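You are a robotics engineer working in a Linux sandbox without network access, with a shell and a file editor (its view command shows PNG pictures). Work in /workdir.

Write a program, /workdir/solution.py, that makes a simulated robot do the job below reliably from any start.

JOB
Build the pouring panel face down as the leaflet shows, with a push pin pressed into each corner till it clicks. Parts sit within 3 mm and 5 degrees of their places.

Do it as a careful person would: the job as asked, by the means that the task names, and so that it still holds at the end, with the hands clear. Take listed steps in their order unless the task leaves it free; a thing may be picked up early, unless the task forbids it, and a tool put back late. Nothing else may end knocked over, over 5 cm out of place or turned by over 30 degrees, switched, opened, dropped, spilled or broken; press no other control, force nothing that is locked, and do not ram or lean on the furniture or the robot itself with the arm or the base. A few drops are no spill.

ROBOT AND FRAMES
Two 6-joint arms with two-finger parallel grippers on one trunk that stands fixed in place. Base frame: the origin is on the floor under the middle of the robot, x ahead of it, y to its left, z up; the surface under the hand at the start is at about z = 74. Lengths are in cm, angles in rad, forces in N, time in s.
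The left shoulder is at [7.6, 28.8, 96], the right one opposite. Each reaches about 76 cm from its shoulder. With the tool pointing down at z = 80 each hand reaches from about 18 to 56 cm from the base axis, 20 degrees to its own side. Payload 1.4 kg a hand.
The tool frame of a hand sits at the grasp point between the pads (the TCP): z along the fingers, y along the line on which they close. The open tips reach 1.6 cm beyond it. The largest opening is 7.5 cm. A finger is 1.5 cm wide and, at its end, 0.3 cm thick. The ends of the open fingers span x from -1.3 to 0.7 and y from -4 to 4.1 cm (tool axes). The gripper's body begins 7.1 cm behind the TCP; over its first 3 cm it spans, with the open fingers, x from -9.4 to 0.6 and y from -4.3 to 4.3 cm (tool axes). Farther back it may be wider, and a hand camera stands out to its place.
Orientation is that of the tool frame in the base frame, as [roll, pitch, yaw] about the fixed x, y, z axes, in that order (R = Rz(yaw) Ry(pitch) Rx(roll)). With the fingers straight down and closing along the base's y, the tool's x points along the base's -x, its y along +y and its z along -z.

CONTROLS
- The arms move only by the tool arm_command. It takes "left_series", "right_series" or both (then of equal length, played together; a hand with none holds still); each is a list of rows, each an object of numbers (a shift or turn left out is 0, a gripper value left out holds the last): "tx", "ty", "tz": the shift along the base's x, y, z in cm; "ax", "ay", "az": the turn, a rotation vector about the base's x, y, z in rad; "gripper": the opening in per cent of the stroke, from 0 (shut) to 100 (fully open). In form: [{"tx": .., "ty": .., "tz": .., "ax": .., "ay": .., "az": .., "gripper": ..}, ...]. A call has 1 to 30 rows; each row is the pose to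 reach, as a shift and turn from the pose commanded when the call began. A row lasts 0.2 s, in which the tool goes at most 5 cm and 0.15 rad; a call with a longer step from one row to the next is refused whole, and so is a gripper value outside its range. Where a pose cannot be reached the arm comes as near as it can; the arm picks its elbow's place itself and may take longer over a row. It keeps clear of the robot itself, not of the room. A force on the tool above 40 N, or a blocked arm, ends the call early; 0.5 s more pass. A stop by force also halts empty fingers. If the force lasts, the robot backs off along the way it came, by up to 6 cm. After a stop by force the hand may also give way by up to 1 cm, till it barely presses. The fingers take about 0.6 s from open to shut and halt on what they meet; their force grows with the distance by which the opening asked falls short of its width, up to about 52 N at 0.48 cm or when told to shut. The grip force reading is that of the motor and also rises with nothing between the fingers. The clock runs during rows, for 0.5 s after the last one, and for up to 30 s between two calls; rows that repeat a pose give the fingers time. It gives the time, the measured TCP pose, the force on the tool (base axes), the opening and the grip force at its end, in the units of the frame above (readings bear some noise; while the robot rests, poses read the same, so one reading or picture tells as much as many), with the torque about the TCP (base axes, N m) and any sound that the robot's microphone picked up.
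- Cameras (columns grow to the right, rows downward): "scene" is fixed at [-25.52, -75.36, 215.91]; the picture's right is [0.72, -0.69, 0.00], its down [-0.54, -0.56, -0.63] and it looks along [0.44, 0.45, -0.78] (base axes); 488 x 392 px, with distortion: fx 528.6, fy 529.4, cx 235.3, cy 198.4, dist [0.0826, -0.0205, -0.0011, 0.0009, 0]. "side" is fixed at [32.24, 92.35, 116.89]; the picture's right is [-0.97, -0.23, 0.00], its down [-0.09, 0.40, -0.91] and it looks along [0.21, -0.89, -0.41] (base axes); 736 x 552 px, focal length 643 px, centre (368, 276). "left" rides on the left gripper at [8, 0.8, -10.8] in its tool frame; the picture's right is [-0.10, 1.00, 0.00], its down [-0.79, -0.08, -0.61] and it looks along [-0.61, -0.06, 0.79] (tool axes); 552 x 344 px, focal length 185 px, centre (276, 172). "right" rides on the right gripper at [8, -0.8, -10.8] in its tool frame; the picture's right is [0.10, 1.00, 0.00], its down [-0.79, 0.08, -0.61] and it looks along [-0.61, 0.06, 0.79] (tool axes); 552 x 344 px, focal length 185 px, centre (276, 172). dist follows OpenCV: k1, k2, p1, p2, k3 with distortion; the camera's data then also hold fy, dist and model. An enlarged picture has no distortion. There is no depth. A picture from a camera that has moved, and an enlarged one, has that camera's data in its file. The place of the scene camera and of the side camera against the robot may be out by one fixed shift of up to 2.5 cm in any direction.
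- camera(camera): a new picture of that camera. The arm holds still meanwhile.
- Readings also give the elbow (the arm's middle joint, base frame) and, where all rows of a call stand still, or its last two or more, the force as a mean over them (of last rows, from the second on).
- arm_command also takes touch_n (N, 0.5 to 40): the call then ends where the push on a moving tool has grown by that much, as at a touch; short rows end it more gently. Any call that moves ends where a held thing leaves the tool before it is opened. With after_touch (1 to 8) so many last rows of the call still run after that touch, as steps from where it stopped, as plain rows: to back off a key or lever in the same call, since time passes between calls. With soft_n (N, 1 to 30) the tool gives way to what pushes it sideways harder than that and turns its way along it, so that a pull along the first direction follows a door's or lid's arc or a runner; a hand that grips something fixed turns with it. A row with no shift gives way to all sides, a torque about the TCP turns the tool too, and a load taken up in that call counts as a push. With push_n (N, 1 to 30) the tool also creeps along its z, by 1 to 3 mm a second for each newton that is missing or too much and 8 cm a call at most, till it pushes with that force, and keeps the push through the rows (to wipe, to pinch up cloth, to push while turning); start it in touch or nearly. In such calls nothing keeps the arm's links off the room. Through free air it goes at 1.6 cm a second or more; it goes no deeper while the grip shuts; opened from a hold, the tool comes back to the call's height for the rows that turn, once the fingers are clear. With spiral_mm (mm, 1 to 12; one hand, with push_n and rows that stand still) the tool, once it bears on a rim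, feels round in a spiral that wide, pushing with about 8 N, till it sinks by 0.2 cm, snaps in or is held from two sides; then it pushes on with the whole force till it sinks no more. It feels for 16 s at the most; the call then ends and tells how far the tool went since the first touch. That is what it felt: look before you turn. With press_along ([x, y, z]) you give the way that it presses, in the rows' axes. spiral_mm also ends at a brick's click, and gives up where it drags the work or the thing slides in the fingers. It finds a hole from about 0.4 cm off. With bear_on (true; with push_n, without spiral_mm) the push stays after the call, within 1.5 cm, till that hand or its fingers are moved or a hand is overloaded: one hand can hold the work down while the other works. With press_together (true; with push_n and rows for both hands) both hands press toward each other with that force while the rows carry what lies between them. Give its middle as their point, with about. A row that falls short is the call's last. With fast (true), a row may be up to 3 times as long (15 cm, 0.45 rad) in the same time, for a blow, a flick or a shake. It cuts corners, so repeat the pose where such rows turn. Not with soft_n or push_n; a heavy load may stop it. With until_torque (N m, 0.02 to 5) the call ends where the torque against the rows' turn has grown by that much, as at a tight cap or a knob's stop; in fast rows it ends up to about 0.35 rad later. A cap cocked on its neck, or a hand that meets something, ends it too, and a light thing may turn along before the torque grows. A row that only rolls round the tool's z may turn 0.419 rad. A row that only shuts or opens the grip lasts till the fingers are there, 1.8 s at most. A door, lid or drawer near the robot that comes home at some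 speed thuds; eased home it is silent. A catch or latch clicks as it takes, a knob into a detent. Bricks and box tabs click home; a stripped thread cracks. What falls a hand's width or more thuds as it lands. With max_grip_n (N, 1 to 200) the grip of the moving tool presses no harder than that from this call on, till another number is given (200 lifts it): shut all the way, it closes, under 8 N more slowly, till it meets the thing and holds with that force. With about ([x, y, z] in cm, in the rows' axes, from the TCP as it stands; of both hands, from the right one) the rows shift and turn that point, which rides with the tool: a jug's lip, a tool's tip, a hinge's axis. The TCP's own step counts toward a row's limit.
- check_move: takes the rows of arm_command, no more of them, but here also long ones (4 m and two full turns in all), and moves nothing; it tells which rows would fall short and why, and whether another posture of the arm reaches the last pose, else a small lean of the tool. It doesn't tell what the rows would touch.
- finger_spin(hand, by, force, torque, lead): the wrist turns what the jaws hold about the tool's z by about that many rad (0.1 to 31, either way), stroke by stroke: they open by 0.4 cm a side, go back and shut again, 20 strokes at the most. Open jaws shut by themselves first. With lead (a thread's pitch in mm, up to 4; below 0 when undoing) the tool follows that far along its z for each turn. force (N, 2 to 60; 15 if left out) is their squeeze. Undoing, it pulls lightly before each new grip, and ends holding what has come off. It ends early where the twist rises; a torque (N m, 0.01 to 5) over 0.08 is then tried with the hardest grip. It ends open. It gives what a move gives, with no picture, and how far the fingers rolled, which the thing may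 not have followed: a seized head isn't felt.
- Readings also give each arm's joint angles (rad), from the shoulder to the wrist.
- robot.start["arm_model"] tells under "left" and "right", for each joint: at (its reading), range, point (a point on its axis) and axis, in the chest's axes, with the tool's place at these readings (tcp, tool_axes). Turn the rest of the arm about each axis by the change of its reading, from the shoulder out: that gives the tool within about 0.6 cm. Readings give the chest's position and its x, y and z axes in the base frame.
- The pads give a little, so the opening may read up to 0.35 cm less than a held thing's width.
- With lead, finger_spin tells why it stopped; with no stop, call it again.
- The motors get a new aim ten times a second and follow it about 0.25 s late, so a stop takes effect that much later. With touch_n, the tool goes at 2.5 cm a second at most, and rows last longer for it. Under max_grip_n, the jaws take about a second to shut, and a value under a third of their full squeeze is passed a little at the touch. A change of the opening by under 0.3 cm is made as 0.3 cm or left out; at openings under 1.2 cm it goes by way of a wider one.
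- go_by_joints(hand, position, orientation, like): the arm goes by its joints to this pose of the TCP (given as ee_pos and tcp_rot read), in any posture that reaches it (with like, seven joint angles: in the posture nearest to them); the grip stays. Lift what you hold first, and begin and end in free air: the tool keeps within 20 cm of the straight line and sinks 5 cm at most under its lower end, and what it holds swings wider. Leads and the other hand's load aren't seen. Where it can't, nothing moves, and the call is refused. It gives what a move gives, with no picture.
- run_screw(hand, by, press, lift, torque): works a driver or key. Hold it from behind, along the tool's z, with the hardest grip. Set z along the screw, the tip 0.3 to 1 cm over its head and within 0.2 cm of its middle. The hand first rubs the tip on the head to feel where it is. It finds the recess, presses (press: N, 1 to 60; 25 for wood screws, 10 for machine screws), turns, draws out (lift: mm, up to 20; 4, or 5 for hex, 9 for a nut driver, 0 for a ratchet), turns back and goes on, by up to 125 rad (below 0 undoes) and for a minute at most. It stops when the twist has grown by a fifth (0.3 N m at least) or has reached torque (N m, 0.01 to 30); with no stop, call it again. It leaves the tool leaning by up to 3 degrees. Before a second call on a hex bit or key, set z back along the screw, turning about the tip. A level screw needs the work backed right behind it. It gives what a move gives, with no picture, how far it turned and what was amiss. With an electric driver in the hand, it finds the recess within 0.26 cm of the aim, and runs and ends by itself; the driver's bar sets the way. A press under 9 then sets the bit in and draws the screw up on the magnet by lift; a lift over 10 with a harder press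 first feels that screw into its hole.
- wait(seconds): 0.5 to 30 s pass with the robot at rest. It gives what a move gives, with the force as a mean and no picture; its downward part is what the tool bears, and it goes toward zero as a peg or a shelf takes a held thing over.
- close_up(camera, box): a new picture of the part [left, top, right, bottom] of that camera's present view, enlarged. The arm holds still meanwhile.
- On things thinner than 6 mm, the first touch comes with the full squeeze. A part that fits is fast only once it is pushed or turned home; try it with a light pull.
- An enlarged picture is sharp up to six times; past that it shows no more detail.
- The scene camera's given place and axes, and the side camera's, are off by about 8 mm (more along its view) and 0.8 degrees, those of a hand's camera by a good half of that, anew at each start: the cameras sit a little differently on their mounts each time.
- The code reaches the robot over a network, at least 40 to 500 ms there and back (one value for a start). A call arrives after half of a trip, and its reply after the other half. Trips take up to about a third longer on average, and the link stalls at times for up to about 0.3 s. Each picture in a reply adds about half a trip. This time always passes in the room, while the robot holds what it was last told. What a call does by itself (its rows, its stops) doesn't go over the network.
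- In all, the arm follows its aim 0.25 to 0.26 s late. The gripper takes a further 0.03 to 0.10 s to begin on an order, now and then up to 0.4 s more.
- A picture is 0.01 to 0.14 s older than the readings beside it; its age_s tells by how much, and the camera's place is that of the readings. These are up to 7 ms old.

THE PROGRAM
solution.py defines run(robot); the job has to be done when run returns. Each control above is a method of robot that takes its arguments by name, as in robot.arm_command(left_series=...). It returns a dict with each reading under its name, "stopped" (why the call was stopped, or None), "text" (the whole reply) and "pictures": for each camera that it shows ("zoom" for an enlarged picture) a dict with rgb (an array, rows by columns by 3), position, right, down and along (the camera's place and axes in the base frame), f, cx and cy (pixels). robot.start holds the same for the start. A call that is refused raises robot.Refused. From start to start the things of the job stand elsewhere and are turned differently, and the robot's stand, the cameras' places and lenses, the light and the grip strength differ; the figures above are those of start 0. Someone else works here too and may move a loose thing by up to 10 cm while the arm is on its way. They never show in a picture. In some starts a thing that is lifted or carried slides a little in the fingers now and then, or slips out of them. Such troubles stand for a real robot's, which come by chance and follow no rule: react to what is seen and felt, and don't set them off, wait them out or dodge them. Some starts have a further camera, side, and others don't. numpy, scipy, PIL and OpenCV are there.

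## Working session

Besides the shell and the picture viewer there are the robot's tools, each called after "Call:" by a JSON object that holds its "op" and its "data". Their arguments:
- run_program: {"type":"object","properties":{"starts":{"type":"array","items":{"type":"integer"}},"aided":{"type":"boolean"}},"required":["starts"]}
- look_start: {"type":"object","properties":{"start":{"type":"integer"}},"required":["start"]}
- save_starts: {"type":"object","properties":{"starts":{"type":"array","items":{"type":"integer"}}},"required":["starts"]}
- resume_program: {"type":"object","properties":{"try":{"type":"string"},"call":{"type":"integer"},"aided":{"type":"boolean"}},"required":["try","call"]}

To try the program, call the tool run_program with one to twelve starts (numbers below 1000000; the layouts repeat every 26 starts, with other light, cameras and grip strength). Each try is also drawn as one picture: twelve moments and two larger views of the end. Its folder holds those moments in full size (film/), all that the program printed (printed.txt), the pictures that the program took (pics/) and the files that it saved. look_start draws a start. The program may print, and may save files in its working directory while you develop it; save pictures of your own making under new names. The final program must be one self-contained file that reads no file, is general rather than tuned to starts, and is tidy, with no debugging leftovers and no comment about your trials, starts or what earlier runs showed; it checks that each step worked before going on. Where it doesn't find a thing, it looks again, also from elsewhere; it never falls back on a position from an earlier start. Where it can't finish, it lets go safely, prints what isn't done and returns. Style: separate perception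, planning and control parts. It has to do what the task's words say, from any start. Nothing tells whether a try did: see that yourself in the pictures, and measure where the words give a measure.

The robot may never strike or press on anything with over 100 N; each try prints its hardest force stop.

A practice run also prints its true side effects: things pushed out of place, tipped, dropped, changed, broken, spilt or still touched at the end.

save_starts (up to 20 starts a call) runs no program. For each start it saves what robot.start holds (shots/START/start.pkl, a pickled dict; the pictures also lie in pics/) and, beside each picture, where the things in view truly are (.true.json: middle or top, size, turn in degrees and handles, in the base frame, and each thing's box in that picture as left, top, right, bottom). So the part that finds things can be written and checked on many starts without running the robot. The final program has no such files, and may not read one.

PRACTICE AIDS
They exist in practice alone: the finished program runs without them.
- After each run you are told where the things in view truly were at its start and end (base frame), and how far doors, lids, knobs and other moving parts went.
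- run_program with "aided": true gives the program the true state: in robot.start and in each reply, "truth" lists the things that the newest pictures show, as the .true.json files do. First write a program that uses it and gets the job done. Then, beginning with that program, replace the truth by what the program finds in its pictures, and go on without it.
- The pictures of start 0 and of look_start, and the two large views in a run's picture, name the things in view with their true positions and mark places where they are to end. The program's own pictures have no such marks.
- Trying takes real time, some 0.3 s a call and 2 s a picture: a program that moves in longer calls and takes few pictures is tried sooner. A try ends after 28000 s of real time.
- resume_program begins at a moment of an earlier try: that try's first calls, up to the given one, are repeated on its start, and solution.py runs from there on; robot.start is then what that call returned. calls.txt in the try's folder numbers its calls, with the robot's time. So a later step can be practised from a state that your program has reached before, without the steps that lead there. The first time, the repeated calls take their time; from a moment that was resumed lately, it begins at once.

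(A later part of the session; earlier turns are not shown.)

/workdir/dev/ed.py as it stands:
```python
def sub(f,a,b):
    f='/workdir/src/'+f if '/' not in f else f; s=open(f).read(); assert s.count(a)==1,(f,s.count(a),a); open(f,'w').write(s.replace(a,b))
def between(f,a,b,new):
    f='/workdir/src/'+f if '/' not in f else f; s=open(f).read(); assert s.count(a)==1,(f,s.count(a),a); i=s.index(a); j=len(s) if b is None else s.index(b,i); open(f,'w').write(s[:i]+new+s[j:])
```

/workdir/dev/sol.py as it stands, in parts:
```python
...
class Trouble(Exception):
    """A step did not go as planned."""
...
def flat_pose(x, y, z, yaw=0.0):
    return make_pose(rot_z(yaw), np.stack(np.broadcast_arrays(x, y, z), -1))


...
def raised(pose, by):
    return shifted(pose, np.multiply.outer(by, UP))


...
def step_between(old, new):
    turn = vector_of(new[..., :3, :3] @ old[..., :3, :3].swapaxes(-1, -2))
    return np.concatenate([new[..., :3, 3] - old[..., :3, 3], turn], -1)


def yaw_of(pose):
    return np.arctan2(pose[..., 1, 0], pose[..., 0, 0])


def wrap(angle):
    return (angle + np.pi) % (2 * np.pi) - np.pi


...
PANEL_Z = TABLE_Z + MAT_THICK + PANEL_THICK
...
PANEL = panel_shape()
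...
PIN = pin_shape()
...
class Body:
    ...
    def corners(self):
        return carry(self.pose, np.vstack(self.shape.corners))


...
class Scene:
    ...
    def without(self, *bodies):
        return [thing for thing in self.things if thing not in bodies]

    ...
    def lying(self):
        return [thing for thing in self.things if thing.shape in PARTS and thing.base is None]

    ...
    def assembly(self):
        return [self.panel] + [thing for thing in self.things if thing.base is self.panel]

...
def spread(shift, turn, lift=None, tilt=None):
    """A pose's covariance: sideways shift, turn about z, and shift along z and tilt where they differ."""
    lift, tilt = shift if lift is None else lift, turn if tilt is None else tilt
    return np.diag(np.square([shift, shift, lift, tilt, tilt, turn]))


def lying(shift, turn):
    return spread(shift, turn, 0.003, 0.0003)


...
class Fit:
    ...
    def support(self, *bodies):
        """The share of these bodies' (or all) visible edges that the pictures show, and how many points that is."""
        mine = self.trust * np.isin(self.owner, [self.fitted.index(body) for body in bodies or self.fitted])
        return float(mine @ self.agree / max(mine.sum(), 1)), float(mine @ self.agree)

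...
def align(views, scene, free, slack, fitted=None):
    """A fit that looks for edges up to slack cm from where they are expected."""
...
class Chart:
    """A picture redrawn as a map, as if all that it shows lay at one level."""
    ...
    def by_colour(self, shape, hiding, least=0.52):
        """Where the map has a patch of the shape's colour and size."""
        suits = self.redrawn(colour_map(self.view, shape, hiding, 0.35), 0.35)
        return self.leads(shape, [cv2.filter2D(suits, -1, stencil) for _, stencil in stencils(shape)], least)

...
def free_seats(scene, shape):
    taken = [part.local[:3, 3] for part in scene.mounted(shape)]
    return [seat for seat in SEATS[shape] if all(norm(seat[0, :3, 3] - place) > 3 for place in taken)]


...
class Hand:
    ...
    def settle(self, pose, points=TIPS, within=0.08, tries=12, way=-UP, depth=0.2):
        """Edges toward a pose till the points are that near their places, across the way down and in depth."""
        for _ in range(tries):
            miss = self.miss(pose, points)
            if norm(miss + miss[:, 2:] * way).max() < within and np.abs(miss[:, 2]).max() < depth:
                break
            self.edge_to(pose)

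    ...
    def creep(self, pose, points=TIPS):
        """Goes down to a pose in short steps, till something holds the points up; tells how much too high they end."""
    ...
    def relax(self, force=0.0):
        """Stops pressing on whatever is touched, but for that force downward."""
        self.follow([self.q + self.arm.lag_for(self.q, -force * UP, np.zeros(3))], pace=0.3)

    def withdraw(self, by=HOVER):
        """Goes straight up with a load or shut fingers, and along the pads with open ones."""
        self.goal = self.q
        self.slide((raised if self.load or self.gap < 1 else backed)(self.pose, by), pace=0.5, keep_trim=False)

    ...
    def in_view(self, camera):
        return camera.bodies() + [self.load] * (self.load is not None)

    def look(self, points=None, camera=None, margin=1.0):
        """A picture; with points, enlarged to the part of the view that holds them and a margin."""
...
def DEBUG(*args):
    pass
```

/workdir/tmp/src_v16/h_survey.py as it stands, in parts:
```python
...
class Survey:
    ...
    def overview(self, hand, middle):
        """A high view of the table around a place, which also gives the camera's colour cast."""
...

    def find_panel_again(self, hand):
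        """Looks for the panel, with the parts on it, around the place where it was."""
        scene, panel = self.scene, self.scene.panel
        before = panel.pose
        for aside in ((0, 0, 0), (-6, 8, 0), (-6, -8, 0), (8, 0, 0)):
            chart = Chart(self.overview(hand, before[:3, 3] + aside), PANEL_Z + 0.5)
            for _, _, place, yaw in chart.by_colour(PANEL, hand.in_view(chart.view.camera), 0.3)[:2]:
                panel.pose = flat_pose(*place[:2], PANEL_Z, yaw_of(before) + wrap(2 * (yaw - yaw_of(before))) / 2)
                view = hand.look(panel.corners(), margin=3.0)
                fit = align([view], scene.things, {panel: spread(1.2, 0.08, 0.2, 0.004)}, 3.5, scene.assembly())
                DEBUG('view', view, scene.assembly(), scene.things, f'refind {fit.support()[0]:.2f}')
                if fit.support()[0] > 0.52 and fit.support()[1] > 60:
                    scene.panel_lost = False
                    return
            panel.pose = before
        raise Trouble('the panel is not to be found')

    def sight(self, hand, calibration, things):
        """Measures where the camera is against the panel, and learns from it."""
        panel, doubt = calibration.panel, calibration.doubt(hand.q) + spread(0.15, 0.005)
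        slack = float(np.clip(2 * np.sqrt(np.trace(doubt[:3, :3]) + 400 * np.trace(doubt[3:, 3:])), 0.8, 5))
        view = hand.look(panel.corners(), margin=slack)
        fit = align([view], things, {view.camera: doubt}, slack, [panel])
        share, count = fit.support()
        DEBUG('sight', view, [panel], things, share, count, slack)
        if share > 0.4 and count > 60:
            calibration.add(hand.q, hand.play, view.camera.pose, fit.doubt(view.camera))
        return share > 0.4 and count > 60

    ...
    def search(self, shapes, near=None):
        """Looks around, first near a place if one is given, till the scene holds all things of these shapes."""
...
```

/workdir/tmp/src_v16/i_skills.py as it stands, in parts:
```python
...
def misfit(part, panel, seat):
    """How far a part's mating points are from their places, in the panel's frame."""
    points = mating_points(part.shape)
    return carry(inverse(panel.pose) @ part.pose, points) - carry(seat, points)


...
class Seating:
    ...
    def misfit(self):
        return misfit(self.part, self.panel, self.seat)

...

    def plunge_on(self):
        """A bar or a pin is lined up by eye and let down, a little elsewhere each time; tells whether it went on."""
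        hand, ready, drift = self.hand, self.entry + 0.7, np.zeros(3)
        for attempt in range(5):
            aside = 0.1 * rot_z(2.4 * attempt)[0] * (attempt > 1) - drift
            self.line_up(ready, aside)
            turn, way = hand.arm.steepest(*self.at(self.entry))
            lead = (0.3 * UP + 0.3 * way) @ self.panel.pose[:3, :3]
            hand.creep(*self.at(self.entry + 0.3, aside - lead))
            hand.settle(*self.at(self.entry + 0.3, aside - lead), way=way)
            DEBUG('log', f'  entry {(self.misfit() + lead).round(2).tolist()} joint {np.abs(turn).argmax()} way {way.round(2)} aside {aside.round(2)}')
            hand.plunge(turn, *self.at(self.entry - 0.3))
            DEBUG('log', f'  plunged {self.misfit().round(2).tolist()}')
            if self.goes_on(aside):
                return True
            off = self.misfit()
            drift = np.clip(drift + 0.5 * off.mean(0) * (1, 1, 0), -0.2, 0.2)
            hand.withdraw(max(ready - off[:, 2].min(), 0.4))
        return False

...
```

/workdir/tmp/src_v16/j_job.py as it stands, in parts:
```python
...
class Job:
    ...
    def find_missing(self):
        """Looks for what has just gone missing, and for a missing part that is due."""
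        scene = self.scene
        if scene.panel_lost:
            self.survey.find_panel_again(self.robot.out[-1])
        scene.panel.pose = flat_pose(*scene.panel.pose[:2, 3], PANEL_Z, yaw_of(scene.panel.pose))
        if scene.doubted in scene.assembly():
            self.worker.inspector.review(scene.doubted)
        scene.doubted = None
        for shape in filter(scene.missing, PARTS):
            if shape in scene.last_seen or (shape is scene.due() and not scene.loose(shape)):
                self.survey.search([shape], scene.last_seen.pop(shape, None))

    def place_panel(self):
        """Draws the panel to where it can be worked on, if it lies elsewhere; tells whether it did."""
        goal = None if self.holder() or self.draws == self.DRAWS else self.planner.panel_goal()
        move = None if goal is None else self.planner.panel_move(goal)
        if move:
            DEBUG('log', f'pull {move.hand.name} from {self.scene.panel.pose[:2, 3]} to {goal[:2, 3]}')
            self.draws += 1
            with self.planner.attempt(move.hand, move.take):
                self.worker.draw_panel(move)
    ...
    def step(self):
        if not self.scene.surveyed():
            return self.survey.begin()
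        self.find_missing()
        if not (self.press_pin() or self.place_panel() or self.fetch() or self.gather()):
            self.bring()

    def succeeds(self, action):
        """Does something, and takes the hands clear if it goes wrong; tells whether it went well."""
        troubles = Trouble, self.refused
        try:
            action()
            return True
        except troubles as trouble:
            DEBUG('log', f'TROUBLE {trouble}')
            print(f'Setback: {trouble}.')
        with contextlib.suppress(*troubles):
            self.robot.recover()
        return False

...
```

```bash
cd /workdir && cp tmp/final_v15.py solution.py; python3 tmp/rawl.py 077_start300 2 937 953 966 975 1001 1027; diff tmp/src_v14/i_skills.py tmp/src_v15/i_skills.py; sed -n 175,305p src/d_find.py | grep -n "def scan" -A45; grep -n "^class Scene" -A95 src/b_shapes.py | cut -d- -f2- | head -120
```

```text
937 /workdir/runs/077_start300/pics/992_zoom.png
953 /workdir/runs/077_start300/pics/1008_zoom.png
966 /workdir/runs/077_start300/pics/1021_zoom.png
975 /workdir/runs/077_start300/pics/1030_zoom.png
1001 /workdir/runs/077_start300/pics/1057_zoom.png
1027 /workdir/runs/077_start300/pics/1083_zoom.png
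183c183
<         """A pin in its dowel bears a push, and then stands by itself; one beside the dowel sinks right down."""
---
>         """A pin in its dowel bears a push, and then stands by itself; one beside the dowel slides off and sinks."""
187c187,188
<         return self.misfit()[0, 2] > 0.35
---
>         off = self.misfit()[0]
>         return off[2] > 0.35 + 1.3 * norm(off[:2])
225,226c226,227
<     def slip_in(self):
<         """A block's foot is let down inside its corner and drawn against both bars, which guide it onto the dowel.
---
>     def drawn_in(self, outward):
>         """Draws a block against both bars and lowers it; tells whether its foot has stayed down between them.
228c229
<         Tells whether the foot got in. A finger may come to rest on a bar, so the block need not go all the way down.
---
>         A finger may come to rest on a bar, so the block need not go all the way down.
229a231,241
>         hand, on_top = self.hand, BLOCK_HEIGHT - BLOCK_PLATE - 0.05
>         for height, tries in ((self.entry + 0.25, 7), (0.2, 4), (0.1, 4)):
>             if not self.on < self.misfit()[0, 2] < on_top:
>                 break
>             hand.settle(*self.at(height, 0.2 * outward), within=0.12, tries=tries)
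>             DEBUG('log', f'  down {self.misfit().round(2).tolist()} {hand.reply[hand.name + "_force"]}')
>             self.sight()
>         return self.misfit()[0, 2] < on_top
> 
>     def slip_in(self):
>         """A block's foot is let down inside its corner, whose bars guide it onto the dowel; tells whether it got in."""
236,238c248,250
<             DEBUG('log', f'  entry {self.misfit().round(2).tolist()} tips {(self.misfit()[0, 2] + self.panel.pose[2, 3] + BAR_HEIGHT - carry(hand.pose, [(x, 0, FINGER_TIP) for x in (0.73, -0.45)])[:, 2].min()):.2f} out {outward}')
<             if self.misfit()[0, 2] < ready + 0.35:
<                 break
---
>             DEBUG('log', f'  entry {self.misfit().round(2).tolist()} out {outward}')
>             if self.drawn_in(outward):
>                 return True
240,248c252
<         else:
<             return False
<         for height, tries in ((self.entry + 0.25, 7), (0.2, 4), (0.1, 4)):
<             hand.settle(*self.at(height, 0.2 * outward), within=0.12, tries=tries)
<             DEBUG('log', f'  down {self.misfit().round(2).tolist()} {hand.reply[hand.name + "_force"]}')
<             self.sight()
<             if self.misfit()[0, 2] < self.on:
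<                 break
<         return True
---
>         return False
69:def scan(hand, scene, enough):
70-    """Adds the things that the hand now sees to the scene, a missing part if its likeness is above enough.
71-
72-    Gives places that want another look.
73-    """
74-    chart, unsure = Chart(hand.look(), TABLE_Z + 1.2), []
75-
76-    def follow_up(leads, coloured):
77-        leads = sorted(leads, key=lambda lead: -lead.promise)
78-        while leads:
79-            promise, shape, place, yaw = leads[0]
80-            first = Body(shape, level_pose(shape, *place[:2], level_of(scene.without(hand.load), place[None])[0], yaw))
81-            rivals = [lead for lead in leads if (lead.shape is PIN) == (shape is PIN)
82-                      and first.clearance(np.array([[*lead.place[:2], first.middle[2]]]), 1.0) < 1.0]
83-            leads = [lead for lead in leads if not any(lead is rival for rival in rivals)]
84-            if unhidden(chart.view, first, scene.things) < 0.8:
85-                unsure.extend([place] * int(promise > 0.62))
86-                continue
87-            body, score = examine(hand, scene, list({lead.shape: lead for lead in reversed(rivals)}.values()), coloured)
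88-            needed = enough if body.shape in PARTS else LIKELY
89-            if score > (needed if scene.missing(body.shape) else SURE):
90-                scene.things.append(body)
91-            elif promise > 0.7 or score > 0.5:
92-                unsure.append(place)
93-
94-    patches = [chart.by_colour(shape, look_alikes(shape, scene.things)) for shape in (*PARTS, RACK)]
95-    follow_up(sum(patches, []), coloured=True)
96-    for bar in BARS:
97-        if scene.surveyed() and scene.missing(bar):
98-            follow_up(chart.by_edges(bar, scene.things, scene.panel)[:3], coloured=False)
99-    return unsure
100-
101-
102-class LeafletFinder:
103-    """Adds up, picture by picture, where along each line behind the panel the table steps up to white paper."""
104-
105-    ALONG = np.arange(-50, 51)
106-
107-    def __init__(self, scene):
108-        self.scene, self.views = scene, []
109-        behind, yaw = grid(np.arange(LEAFLET_NEAREST, 38, 0.4), np.arange(-20, 21) * DEG)
110-        self.lines = shifted(flat_pose(behind, 0, TABLE_Z, yaw), scene.panel.middle * (1, 1, 0))
111-        self.steps = np.zeros((len(self.lines), len(self.ALONG)))
112-
113-    def add(self, view):
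114-        hidden = view.cover(view.camera.bodies() + [self.scene.panel], 2)
333:class Scene:
    """What is known to stand where."""

    def __init__(self):
        self.things = []
        self.guards = []                # spaces to keep out of
        self.panel = self.mat = None
        self.panel_lost = False
        self.doubted = None             # a part on the panel that wants a second look
        self.extent = None              # points that are surely on the table
        self.last_seen = {}             # by shape: where a part went missing

    def forget(self, part):
        self.things.remove(part)
        self.last_seen[part.shape] = part.middle

    def without(self, *bodies):
        return [thing for thing in self.things if thing not in bodies]

    def parts(self, shape):
        return [thing for thing in self.things if thing.shape is shape]

    def missing(self, shape):
        return len(self.parts(shape)) < PARTS.get(shape, 1)

    def surveyed(self):
        return self.extent is not None

    def mounted(self, shape):
        return [part for part in self.parts(shape) if part.base is self.panel]

    def loose(self, shape):
        return [part for part in self.parts(shape) if part.base is not self.panel]

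    def lying(self):
        return [thing for thing in self.things if thing.shape in PARTS and thing.base is None]

    def due(self):
        """The kind of part that is to be mounted next."""
        return next((shape for shape, count in PARTS.items() if len(self.mounted(shape)) < count), None)

    def on_panel(self, part):
        """Whether any of a part is over the panel or right beside it."""
        points = carry(inverse(self.panel.pose) @ part.pose, part.shape.skin)
        return np.all(np.abs(points[:, :2]) < PANEL_HALF + 0.5, axis=1).any()

    @staticmethod
    def beside(part, others):
        return any(other.clearance(carry(part.pose, part.shape.skin), 4.0) < 4.0 for other in others)

    def assembly(self):
        return [self.panel] + [thing for thing in self.things if thing.base is self.panel]

    def clearance(self, points, *ignored):
        """How near the points come to anything, up to 2 cm; the leaflet is given a wider berth."""
        gaps = [points[:, 2].min() - TABLE_Z]
        for body in self.guards + self.without(*ignored):
            berth = 1.0 if body.shape is LEAFLET else 0.0
            gaps.append(body.clearance(points, 2 + berth) - berth)
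        return min(gaps)

    def room(self, points, *ignored):
        """How near the points come to a thing other than the table and the mat, up to 2 cm."""
        return min(thing.clearance(points, 2.0) for thing in self.without(self.mat, *ignored))


class Relief:
    """The height of whatever is uppermost, as a map of the table."""

    STEP = 0.4
    PLACES = level_map(np.arange(10, 94, STEP), np.arange(-70, 82, STEP), TABLE_Z)

    def __init__(self, bodies):
        self.heights = np.float32(level_of(bodies, self.PLACES.reshape(-1, 3)).reshape(self.PLACES.shape[:2]))

    @classmethod
    def cells(cls, points):
        index = np.round((points - cls.PLACES[0, 0])[..., :2] / cls.STEP).astype(int)
        return tuple(np.moveaxis(np.clip(index, 0, np.subtract(cls.PLACES.shape[:2], 1)), -1, 0))

    def around(self, within, extreme=cv2.dilate):
        """The map of the greatest height, or with erode the least, that near to each place."""
        width = 2 * round(within / self.STEP) + 1
        return extreme(self.heights, cv2.getStructuringElement(cv2.MORPH_ELLIPSE, (width, width)))
```

View /workdir/tmp/p.png

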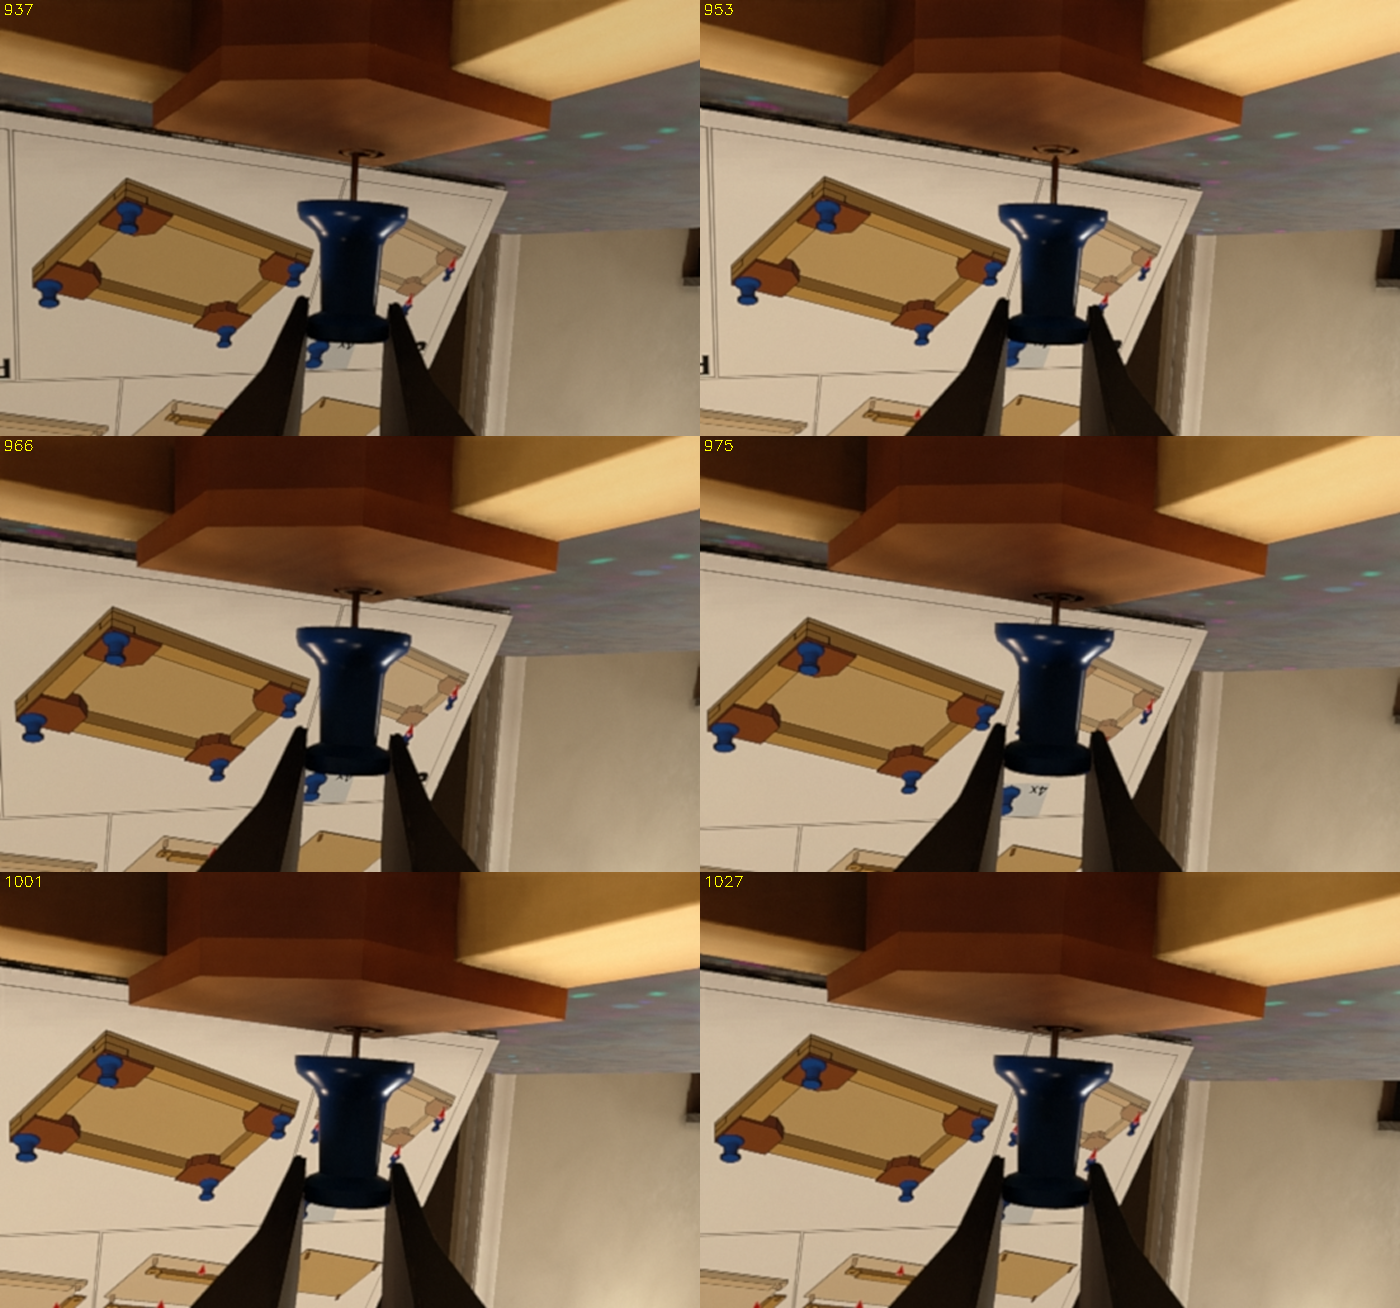

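```bash
cd /workdir && grep -n "^def free_seats" -A14 src/f_plan.py; grep -n "    def plan(" -A75 src/f_plan.py | cut -d- -f2-; cat tmp/setp.py; python3 tmp/setp.py 05 06 07 | tail -40; grep -n "panel_lost" src/*.py dev/exp_job.py
```

```text
200:def free_seats(scene, shape):
201-    taken = [part.local[:3, 3] for part in scene.mounted(shape)]
202-    return [seat for seat in SEATS[shape] if all(norm(seat[0, :3, 3] - place) > 3 for place in taken)]
203-
204-
205-def backed(tool, by):
206-    """The tool pose drawn up by so much, within the plane of its pads."""
207-    across = tool[..., :3, 1]
208-    return shifted(tool, by * unit(UP - across * across[..., 2:]))
209-
210-
211-def hand_fits(scene, arm, tool, opening, *ignored):
212-    """Whether the open hand is clear there and on its way down; the tips may come down to a surface."""
213-    skin = hand_shape(opening, arm.side).skin
214-    tips = skin[:, 2] > -1.25
312:    def plan(self, part, seats, relays):
        """The first move of the cheapest way with one of these numbers of relays, or None."""
        scene, held = self.scene, part.base in self.hands
        if (part.base.grasp if held else grasps_for(part)[0]).tilt is not None:
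            return self.set_down(part)
        pairs = [(hand, grasp) for hand in self.hands for grasp in GRASPS[part.shape]]
        starts, start_cost = leeway(part)
        if held:
            pairs.append((part.base, self.present_grasp(part)))
            starts, start_cost = starts[:1], start_cost[:1]
        seats = np.vstack(seats)
        goals = scene.panel.pose @ seats
        poses = np.vstack([starts, goals] + ([self.spots(part) @ level_pose(part.shape)] if any(relays) else []))
        begin, end, spots = np.split(np.arange(len(poses)), np.cumsum([len(starts), len(goals)]))
        cost = np.array([self.effort(hand, poses @ grasp.pose) + grasp.cost / 2 for hand, grasp in pairs])
        cost[:, begin] += start_cost
        cost[np.ix_([grasp.exact for _, grasp in pairs], begin[1:])] = np.inf
        cost[:, end] += 0.1 * (PANEL_HALF[0] - (goals - scene.panel.pose)[:, 0, 3])
        cost[:, spots] += 0.004 * norm(poses[spots, :2, 3] - scene.panel.pose[:2, 3])
        cost[np.ix_([not grasp.final for _, grasp in pairs], end)] = np.inf
        if held:
            cost[:, 0] = np.r_[np.full(len(pairs) - 1, np.inf), 0]
        checked = {(len(pairs) - 1, 0)} if held else set()
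        for _ in range(1500):
            total, chain = self.cheapest(cost, begin, end, spots, relays)
            if not np.isfinite(total):
                return None
            for pair, pose in [step for step in chain if step not in checked]:
                hand, grasp = pairs[pair]
                if not hand_fits(scene, hand.arm, poses[pose] @ grasp.pose, grasp.opening, part):
                    cost[pair, pose] = np.inf
                    break
                checked.add((pair, pose))
            else:
                (pair, first), (_, second) = chain[:2]
                hand, grasp = pairs[pair]
                seat = seats[second - len(starts)] if len(chain) == 2 else None
                return Move(total, part, hand, grasp, poses[first] @ grasp.pose, poses[second], seat)
        return None

    @staticmethod
    def present_grasp(part):
        """How a part is held; it still does for mounting if it is much like one of the grasps for that."""
        pose, planned = inverse(part.local), part.base.grasp
        steps = step_between(pose, np.array([grasp.pose for grasp in GRASPS[part.shape] if grasp.final]))
        final = planned.final and np.any((norm(steps[:, :3]) < 1.3) & (norm(steps[:, 3:]) < 0.45))
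        return planned._replace(pose=pose, cost=0.0, final=final)

    @staticmethod
    def cheapest(cost, begin, end, spots, relays):
        """The cheapest chain of (pair, pose) through the table of costs, and its total."""
        arrive, leave, between = cost[:, begin].min(1), cost[:, end].min(1), cost[:, spots]
        layers, totals = [], [arrive + leave]
        for _ in range(max(relays) if len(spots) else 0):
            laid = arrive[:, None] + between
            taken = laid.min(0) + RELAY_COST + between
            layers.append((laid, taken))
            arrive = taken.min(1)
            totals.append(arrive + leave)
        totals = np.where(np.isin(range(len(totals)), relays)[:, None], totals, np.inf)
        count, pair = np.unravel_index(totals.argmin(), totals.shape)
        chain = [(pair, end[cost[pair, end].argmin()])]
        for laid, taken in reversed(layers[:count]):
            spot = taken[pair].argmin()
            chain.append((pair, spots[spot]))
            pair = laid[:, spot].argmin()
            chain.append((pair, spots[spot]))
        chain.append((pair, begin[cost[pair, begin].argmin()]))
        return totals.min(), chain[::-1]

    def next_move(self, parts, seats, direct=True):
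        """The cheapest first move of any of these parts; with direct, a cheap one without relays will do."""
        for relays in ([0], [0, 1, 2]) if direct else ([1, 2],):
            move = cheapest_of(self.plan(part, seats, relays) for part in parts)
            if any(relays) or (move and move.cost < 2 * RELAY_COST):
                return move
import sys,glob,re,numpy as np
rows=[]
def vec(l): return np.array(eval(re.search(r'\[\[.*?\]\]',l).group(0))[0])
for pre in sys.argv[1:]:
  for f in sorted(glob.glob(f'/workdir/runs/{pre}*/log.txt')):
    L=[l for l in open(f) if len(l.split())>1]
    for i,l in enumerate(L):
        w=l.split()
        if w[1]=='set':
            seen=[vec(x) for x in L[i-4:i] if x.split()[1]=='seen'][-1]
            nxt=L[i+1].split()
            rows.append((f.split('/')[-2],w[0],seen,vec(l),nxt[1],nxt[2],vec(L[i+1]) if '[[' in L[i+1] else None))
print(len(rows))
a=np.array([[np.hypot(*r[2][:2]),r[2][2],np.hypot(*r[3][:2]),r[3][2],r[3][2]-r[2][2],np.hypot(*(r[3]-r[2])[:2])] for r in rows])
print(np.percentile(a,[0,2,5,25,50,75,95,98,100],axis=0).round(2))
for r,x in zip(rows,a):
    if x[2]>.27 or x[3]<.78 or x[4]<-.15 or r[4]!='inspect' or float(r[5])<.4: print(r[0],r[1],x.round(2),r[4],r[5],r[6])
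133
[[ 0.    0.8   0.01  0.65 -0.33  0.  ]
 [ 0.01  0.83  0.02  0.69 -0.21  0.  ]
 [ 0.02  0.85  0.03  0.76 -0.14  0.01]
 [ 0.06  0.89  0.08  0.91 -0.02  0.03]
 [ 0.1   0.94  0.12  0.95  0.03  0.05]
 [ 0.14  0.97  0.17  0.99  0.06  0.08]
 [ 0.2   0.99  0.25  1.04  0.1   0.15]
 [ 0.23  1.    0.3   1.07  0.12  0.21]
 [ 0.24  1.05  0.37  1.11  0.14  0.27]]
070_start243 749 [ 0.04  0.98  0.21  0.65 -0.33  0.18] inspect 0.66 [0.02 0.05 0.62]
070_start248 1068 [ 0.09  0.95  0.29  0.75 -0.2   0.2 ] inspect 0.59 [ 0.07 -0.04  0.64]
070_start277 1132 [ 0.13  0.88  0.14  0.77 -0.11  0.01] inspect 0.61 [ 0.03 -0.05  0.82]
070_start279 965 [ 0.22  0.96  0.31  0.95 -0.01  0.09] inspect 0.77 [0.01 0.02 0.89]
070_start303 936 [0.18 0.91 0.29 0.92 0.01 0.12] inspect 0.81 [ 0.04 -0.01  0.86]
070_start303 1019 [ 0.11  0.98  0.37  0.89 -0.09  0.27] inspect 0.68 [ 0.05 -0.01  0.83]
072_start269 914 [ 0.02  0.97  0.09  0.78 -0.19  0.11] inspect 0.63 [0.01 0.02 0.71]
074_start271 911 [ 0.04  0.8   0.12  0.72 -0.08  0.13] inspect 0.80 [ 0.01 -0.    0.67]
074_start274 1144 [ 0.03  0.98  0.05  0.77 -0.21  0.03] inspect 0.65 [0.05 0.03 0.78]
074_start276 663 [ 0.2   0.89  0.33  0.68 -0.21  0.14] inspect 0.10 [ 0.02 -0.08  0.89]
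074_start276 1037 [ 0.02  0.84  0.03  0.7  -0.14  0.05] inspect 0.68 [-0.02  0.04  0.66]
075_start276 881 [ 0.23  0.92  0.22  0.68 -0.24  0.06] inspect 0.67 [0.11 0.05 0.62]
075_start276 1176 [ 0.06  0.84  0.07  0.69 -0.15  0.08] inspect 0.64 [-0.08  0.05  0.65]
src/b_shapes.py:340:        self.panel_lost = False
src/h_survey.py:93:                    scene.panel_lost = False
src/i_skills.py:42:            self.scene.panel_lost = True
src/j_job.py:38:        if scene.panel_lost:
```

```bash
cd /workdir && python3 - <<'E'
import sys; sys.path.insert(0,'dev')
from ed import *
sub('i_skills.py','''    def plunge_on(self):
''','''    def sticks(self):
        """Whether a pin that has been down takes the panel along as it is lifted a little; if so, it is let down."""
        hand, height = self.hand, self.misfit()[0, 2]
        if self.part.shape is not PIN or height > self.entry - 0.2:
            return False
        tool, resting = hand.pose, self.panel.pose
        hand.withdraw(0.9)
        hand.settle(raised(tool, 0.9), within=0.3, tries=4, depth=0.15)
        risen = self.misfit()[0, 2] - height
        self.sight()
        DEBUG('log', f'  sticks? from {height:.2f} risen {risen:.2f} seen {self.misfit()[0, 2] - height:.2f} panel {step_between(resting, self.panel.pose)[:3].round(2)}')
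        if self.misfit()[0, 2] > min(height + risen / 2, self.on):
            return False
        self.panel.pose = resting
        hand.creep(tool)
        hand.relax()
        return True

    def plunge_on(self):
''')
sub('i_skills.py','''            off = self.misfit()
            drift = np.clip(drift + 0.5 * off.mean(0) * (1, 1, 0), -0.2, 0.2)
            hand.withdraw(max(ready - off[:, 2].min(), 0.4))
''','''            drift = np.clip(drift + 0.5 * self.misfit().mean(0) * (1, 1, 0), -0.2, 0.2)
            if self.sticks():
                return True
            hand.withdraw(max(ready - self.misfit()[:, 2].min(), 0.4))
''')
between('h_survey.py','''    def find_panel_again(self, hand):''','''    def sight(self''','''    def find_panel_again(self, hand):
        """Looks for the panel, with the parts on it, at and around the place where it was."""
        scene, panel = self.scene, self.scene.panel
        before, heading = panel.pose, yaw_of(panel.pose)

        def tried(place, yaw):
            panel.pose = flat_pose(*place[:2], PANEL_Z, heading + wrap(2 * (yaw - heading)) / 2)
            view = hand.look(panel.corners(), margin=3.0)
            fit = align([view], scene.things, {panel: spread(1.2, 0.08, 0.2, 0.004)}, 3.5, scene.assembly())
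            DEBUG('view', view, scene.assembly(), scene.things, f'refind {fit.support()[0]:.2f}')
            DEBUG('log', f'  refind {fit.support()[0]:.2f} {fit.support()[1]:.0f} moved {step_between(before, panel.pose).round(2)}')
            found, panel.pose = panel.pose, before
            return fit.support()[0] * (fit.support()[1] > 60), found

        for aside in ((0, 0, 0), (-6, 8, 0), (-6, -8, 0), (8, 0, 0)):
            chart = Chart(self.overview(hand, before[:3, 3] + aside), PANEL_Z + 0.5)
            leads = chart.by_colour(PANEL, hand.in_view(chart.view.camera), 0.3)[:2]
            results = [tried(before[:3, 3], heading)] + [tried(lead.place, lead.yaw) for lead in leads]
            share, pose = max(results, key=lambda result: result[0])
            if share > 0.52:
                panel.pose, scene.panel_lost = pose, False
                return
        raise Trouble('the panel is not to be found')

''')
sub('j_job.py','''                self.survey.search([shape], scene.last_seen.pop(shape, None))
''','''                self.survey.search([shape], scene.last_seen.pop(shape, None))

    def count_parts(self):
        """A loose part of a kind that is all mounted may be a mounted one, seen where the panel has got to."""
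        scene = self.scene
        surplus = [part for part in scene.lying() if not free_seats(scene, part.shape)]
        if surplus:
            scene.things, scene.panel_lost = scene.without(*surplus), True
            raise Trouble(f'there seems to be a {surplus[0].shape.name} too many')
''')
sub('j_job.py','''        self.find_missing()
''','''        self.find_missing()
        self.count_parts()
''')
sub('j_job.py','''        troubles = Trouble, self.refused
''','''        troubles = Trouble, self.refused, ValueError    # the last from a fit or a plan with nothing to go on
''')
E
python3 dev/build.py; cat dev/exp_job.py; cat dev/resume.txt; grep -n "class Trouble" -A3 src/*.py
```

```text
"""the job with logs, pictures and checkpoints"""
from xp import *
import traceback,zlib,io,os
SHAPES={s.name:s for s in (PANEL,MAT_SHAPE,LONG_BAR,SHORT_BAR,BLOCK,PIN,RACK,LEAFLET,STAND)}
GR=[g for s in PARTS for g in GRASPS[s]]
class Proxy:
    def __init__(s,r): s.r=r; s.start=r.start; s.n=0; s.Refused=r.Refused; s.clock=0
    def __getattr__(s,k):
        def f(**a):
            s.n+=1; out=getattr(s.r,k)(**a); s.clock=out.get('clock',s.clock)
            pickle.dump((s.n,k,{**out,'pictures':{n:{**p,'rgb':None} for n,p in out.get('pictures',{}).items()}}),open('replies.pkl','ab'))
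            if out.get('heard') or out.get('stopped'): log(f"   ! {out.get('heard')} | {out.get('stopped')}")
            return out
        return f
class P(pickle.Pickler):
    def persistent_id(s,o):
        if isinstance(o,Proxy): return 'robot'
        if o is R.Refused: return 'refused'
        if isinstance(o,Shape) and SHAPES.get(o.name) is o: return o.name
def load_state(path,robot=None):
    class U(pickle.Unpickler):
        def persistent_load(s,k): return robot if k=='robot' else (robot.Refused if robot else OSError) if k=='refused' else SHAPES[k] if isinstance(k,str) else GR[min(k,len(GR)-1)]
    job=U(io.BytesIO(zlib.decompress(open(path,'rb').read()))).load(); job.refused=robot.Refused if robot else OSError; return job
R=None; N=[0]; TR=[]
def log(t):
    open('log.txt','a').write(f'{R.n:4d} {t}\n'.replace('\n ',' '))
    if t.startswith('TROUBLE'): TR.append(f'{R.n}:{t[8:40]}')
def pic(view,fitted,things,label):
    os.makedirs('v',exist_ok=True); show(view,fitted,things,f'{R.n} {label}'); N[0]+=1; cv2.imwrite(f'v/{R.n:04d}_{N[0]:03d}.jpg',IMS.pop(),[1,92])
def dbg(tag,*a):
    if tag=='log': log(a[0])
    elif tag=='view': pic(*a)
    elif tag=='audit':
        sc,fit=a; open('audit.txt','a').write(''.join(f'{R.n} {t.shape.name[:3]} {len(fit.views)} {fit.support(t)[0]:.2f} {fit.trust@(fit.owner==fit.fitted.index(t)):.0f} {norm(t.middle-fit.views[0].camera.pose[:3,3]):.0f}\n' for t in sc.assembly()))
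    elif tag=='sight': pic(*a[:3],f'sight {a[3]:.2f}')
    elif tag=='match': pic(a[0],a[1],list(a[2])+list(a[1]),' '.join(f'{n[:2]}{s:.2f}' for n,s in a[3]))
    elif tag=='stage':
        hand,st,what=a; IMS.clear(); side(R,st.part.middle+st.shift/2,13,'scene',f'{R.n} {what}'); os.makedirs('v',exist_ok=True); cv2.imwrite(f'v/{R.n:04d}_s.jpg',IMS.pop())
        ends=carry(hand.load.pose,mating_points(hand.load.shape)); goal=carry(shifted(st.start,st.shift*(what!='touch')),mating_points(hand.load.shape)); log(f'  {what} miss {(ends-goal).round(1).tolist()}')
    elif tag=='step':
        os.makedirs('st',exist_ok=True); b=io.BytesIO(); P(b).dump(a[0]); open(f'st/{R.n}.pkl','wb').write(zlib.compress(b.getvalue(),1))
        if len(TR)>=MAXTR: raise KeyboardInterrupt
sol.DEBUG=dbg; sol.print=lambda *a:None; MAXTR=int(open('/workdir/dev/maxtr.txt').read())
def run(robot):
    global R
    R=Proxy(robot); t0=time.time(); job=None
    try:
        if robot.start['clock']>0:
            path=open('/workdir/dev/resume.txt').read().strip(); job=load_state(path,R); R.n=int(os.path.basename(path)[:-4])
        else: pickle.dump(robot.start,open('start.pkl','wb')); job=Job(R)
        job.build(); job.leave()
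    except KeyboardInterrupt: pass
    except Exception: log(traceback.format_exc()); print(traceback.format_exc()[-300:])
    print('LEFT',job and job.left_to_do(),'real',round(time.time()-t0),'troubles',TR)
/workdir/runs/074_start276/st/670.pkl
src/a_base.py:26:class Trouble(Exception):
src/a_base.py-27-    """A step did not go as planned."""
src/a_base.py-28-
src/a_base.py-29-
```

```bash
cd /workdir && ls src dev tmp | head -150 && wc -l src/*.py && diff -rq src tmp/src_v16
```

```text
dev:
__pycache__
big.py
build.py
calfull.py
dims.py
ed.py
errmodel.py
exp_blk.py
exp_body.py
exp_cal.py
exp_dims.py
exp_drag.py
exp_drop.py
exp_fric.py
exp_job.py
exp_lean.py
exp_look.py
exp_one.py
exp_osc.py
exp_p4.py
exp_pin.py
exp_pin2.py
exp_pin3.py
exp_port.py
exp_press.py
exp_rec.py
exp_servo.py
fitcal.py
insp.py
jobsim.py
k0.py
layouts.py
lg.sh
maxtr.txt
mont.py
nsteps.txt
offs.txt
plansim.py
plansim2.py
plot.py
recs.py
replay.py
resume.txt
sol.py
stats.py
viz.py
vm.py
vv.py
xp.py

src:
a_base.py
b_shapes.py
c_fit.py
d_find.py
e_kinematics.py
f_plan.py
g_control.py
h_survey.py
i_skills.py
j_job.py

tmp:
a.png
a.py
a.txt
arms.pkl
aud.py
b.png
b.txt
blk.py
blk2.py
blkd.py
bm.py
body.pkl
body.py
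body2.py
body3.py
cam.py
cov.py
cov2.py
crop.py
dbg146.py
e.py
e1.py
e2.py
e3.py
e4.py
e5.py
e6.py
e7.py
evleaf.py
evleaf2.py
final_v13.py
final_v14.py
final_v15.py
final_v16.py
first.py
first2.py
first3.py
first4.py
first5.py
first6.py
fz.py
js1.txt
leaf.pkl
leaftrue.pkl
lf.py
mkleaf.py
nw.py
nw2.py
nw3.py
nw4.py
nw5.py
o1.txt
o2.txt
oor.py
osc.py
ov.py
ov2.py
p.png
p1.png
p1.txt
p2.png
p2.txt
p3.png
ph.py
ph1.txt
ph2.txt
pin.py
push.py
q.png
raw.py
rawl.py
rd.py
reach.py
refac.py
rel.py
rk.py
rows.json
rows.py
rp.py
setp.py
setz.py
slips.py
sol_old.py
solution_stub.py
src_v0
src_v1
   136 src/a_base.py
   416 src/b_shapes.py
   298 src/c_fit.py
   311 src/d_find.py
   162 src/e_kinematics.py
   547 src/f_plan.py
   201 src/g_control.py
   199 src/h_survey.py
   424 src/i_skills.py
   199 src/j_job.py
  2893 total
Files src/h_survey.py and tmp/src_v16/h_survey.py differ
Files src/i_skills.py and tmp/src_v16/i_skills.py differ
Files src/j_job.py and tmp/src_v16/j_job.py differ
```

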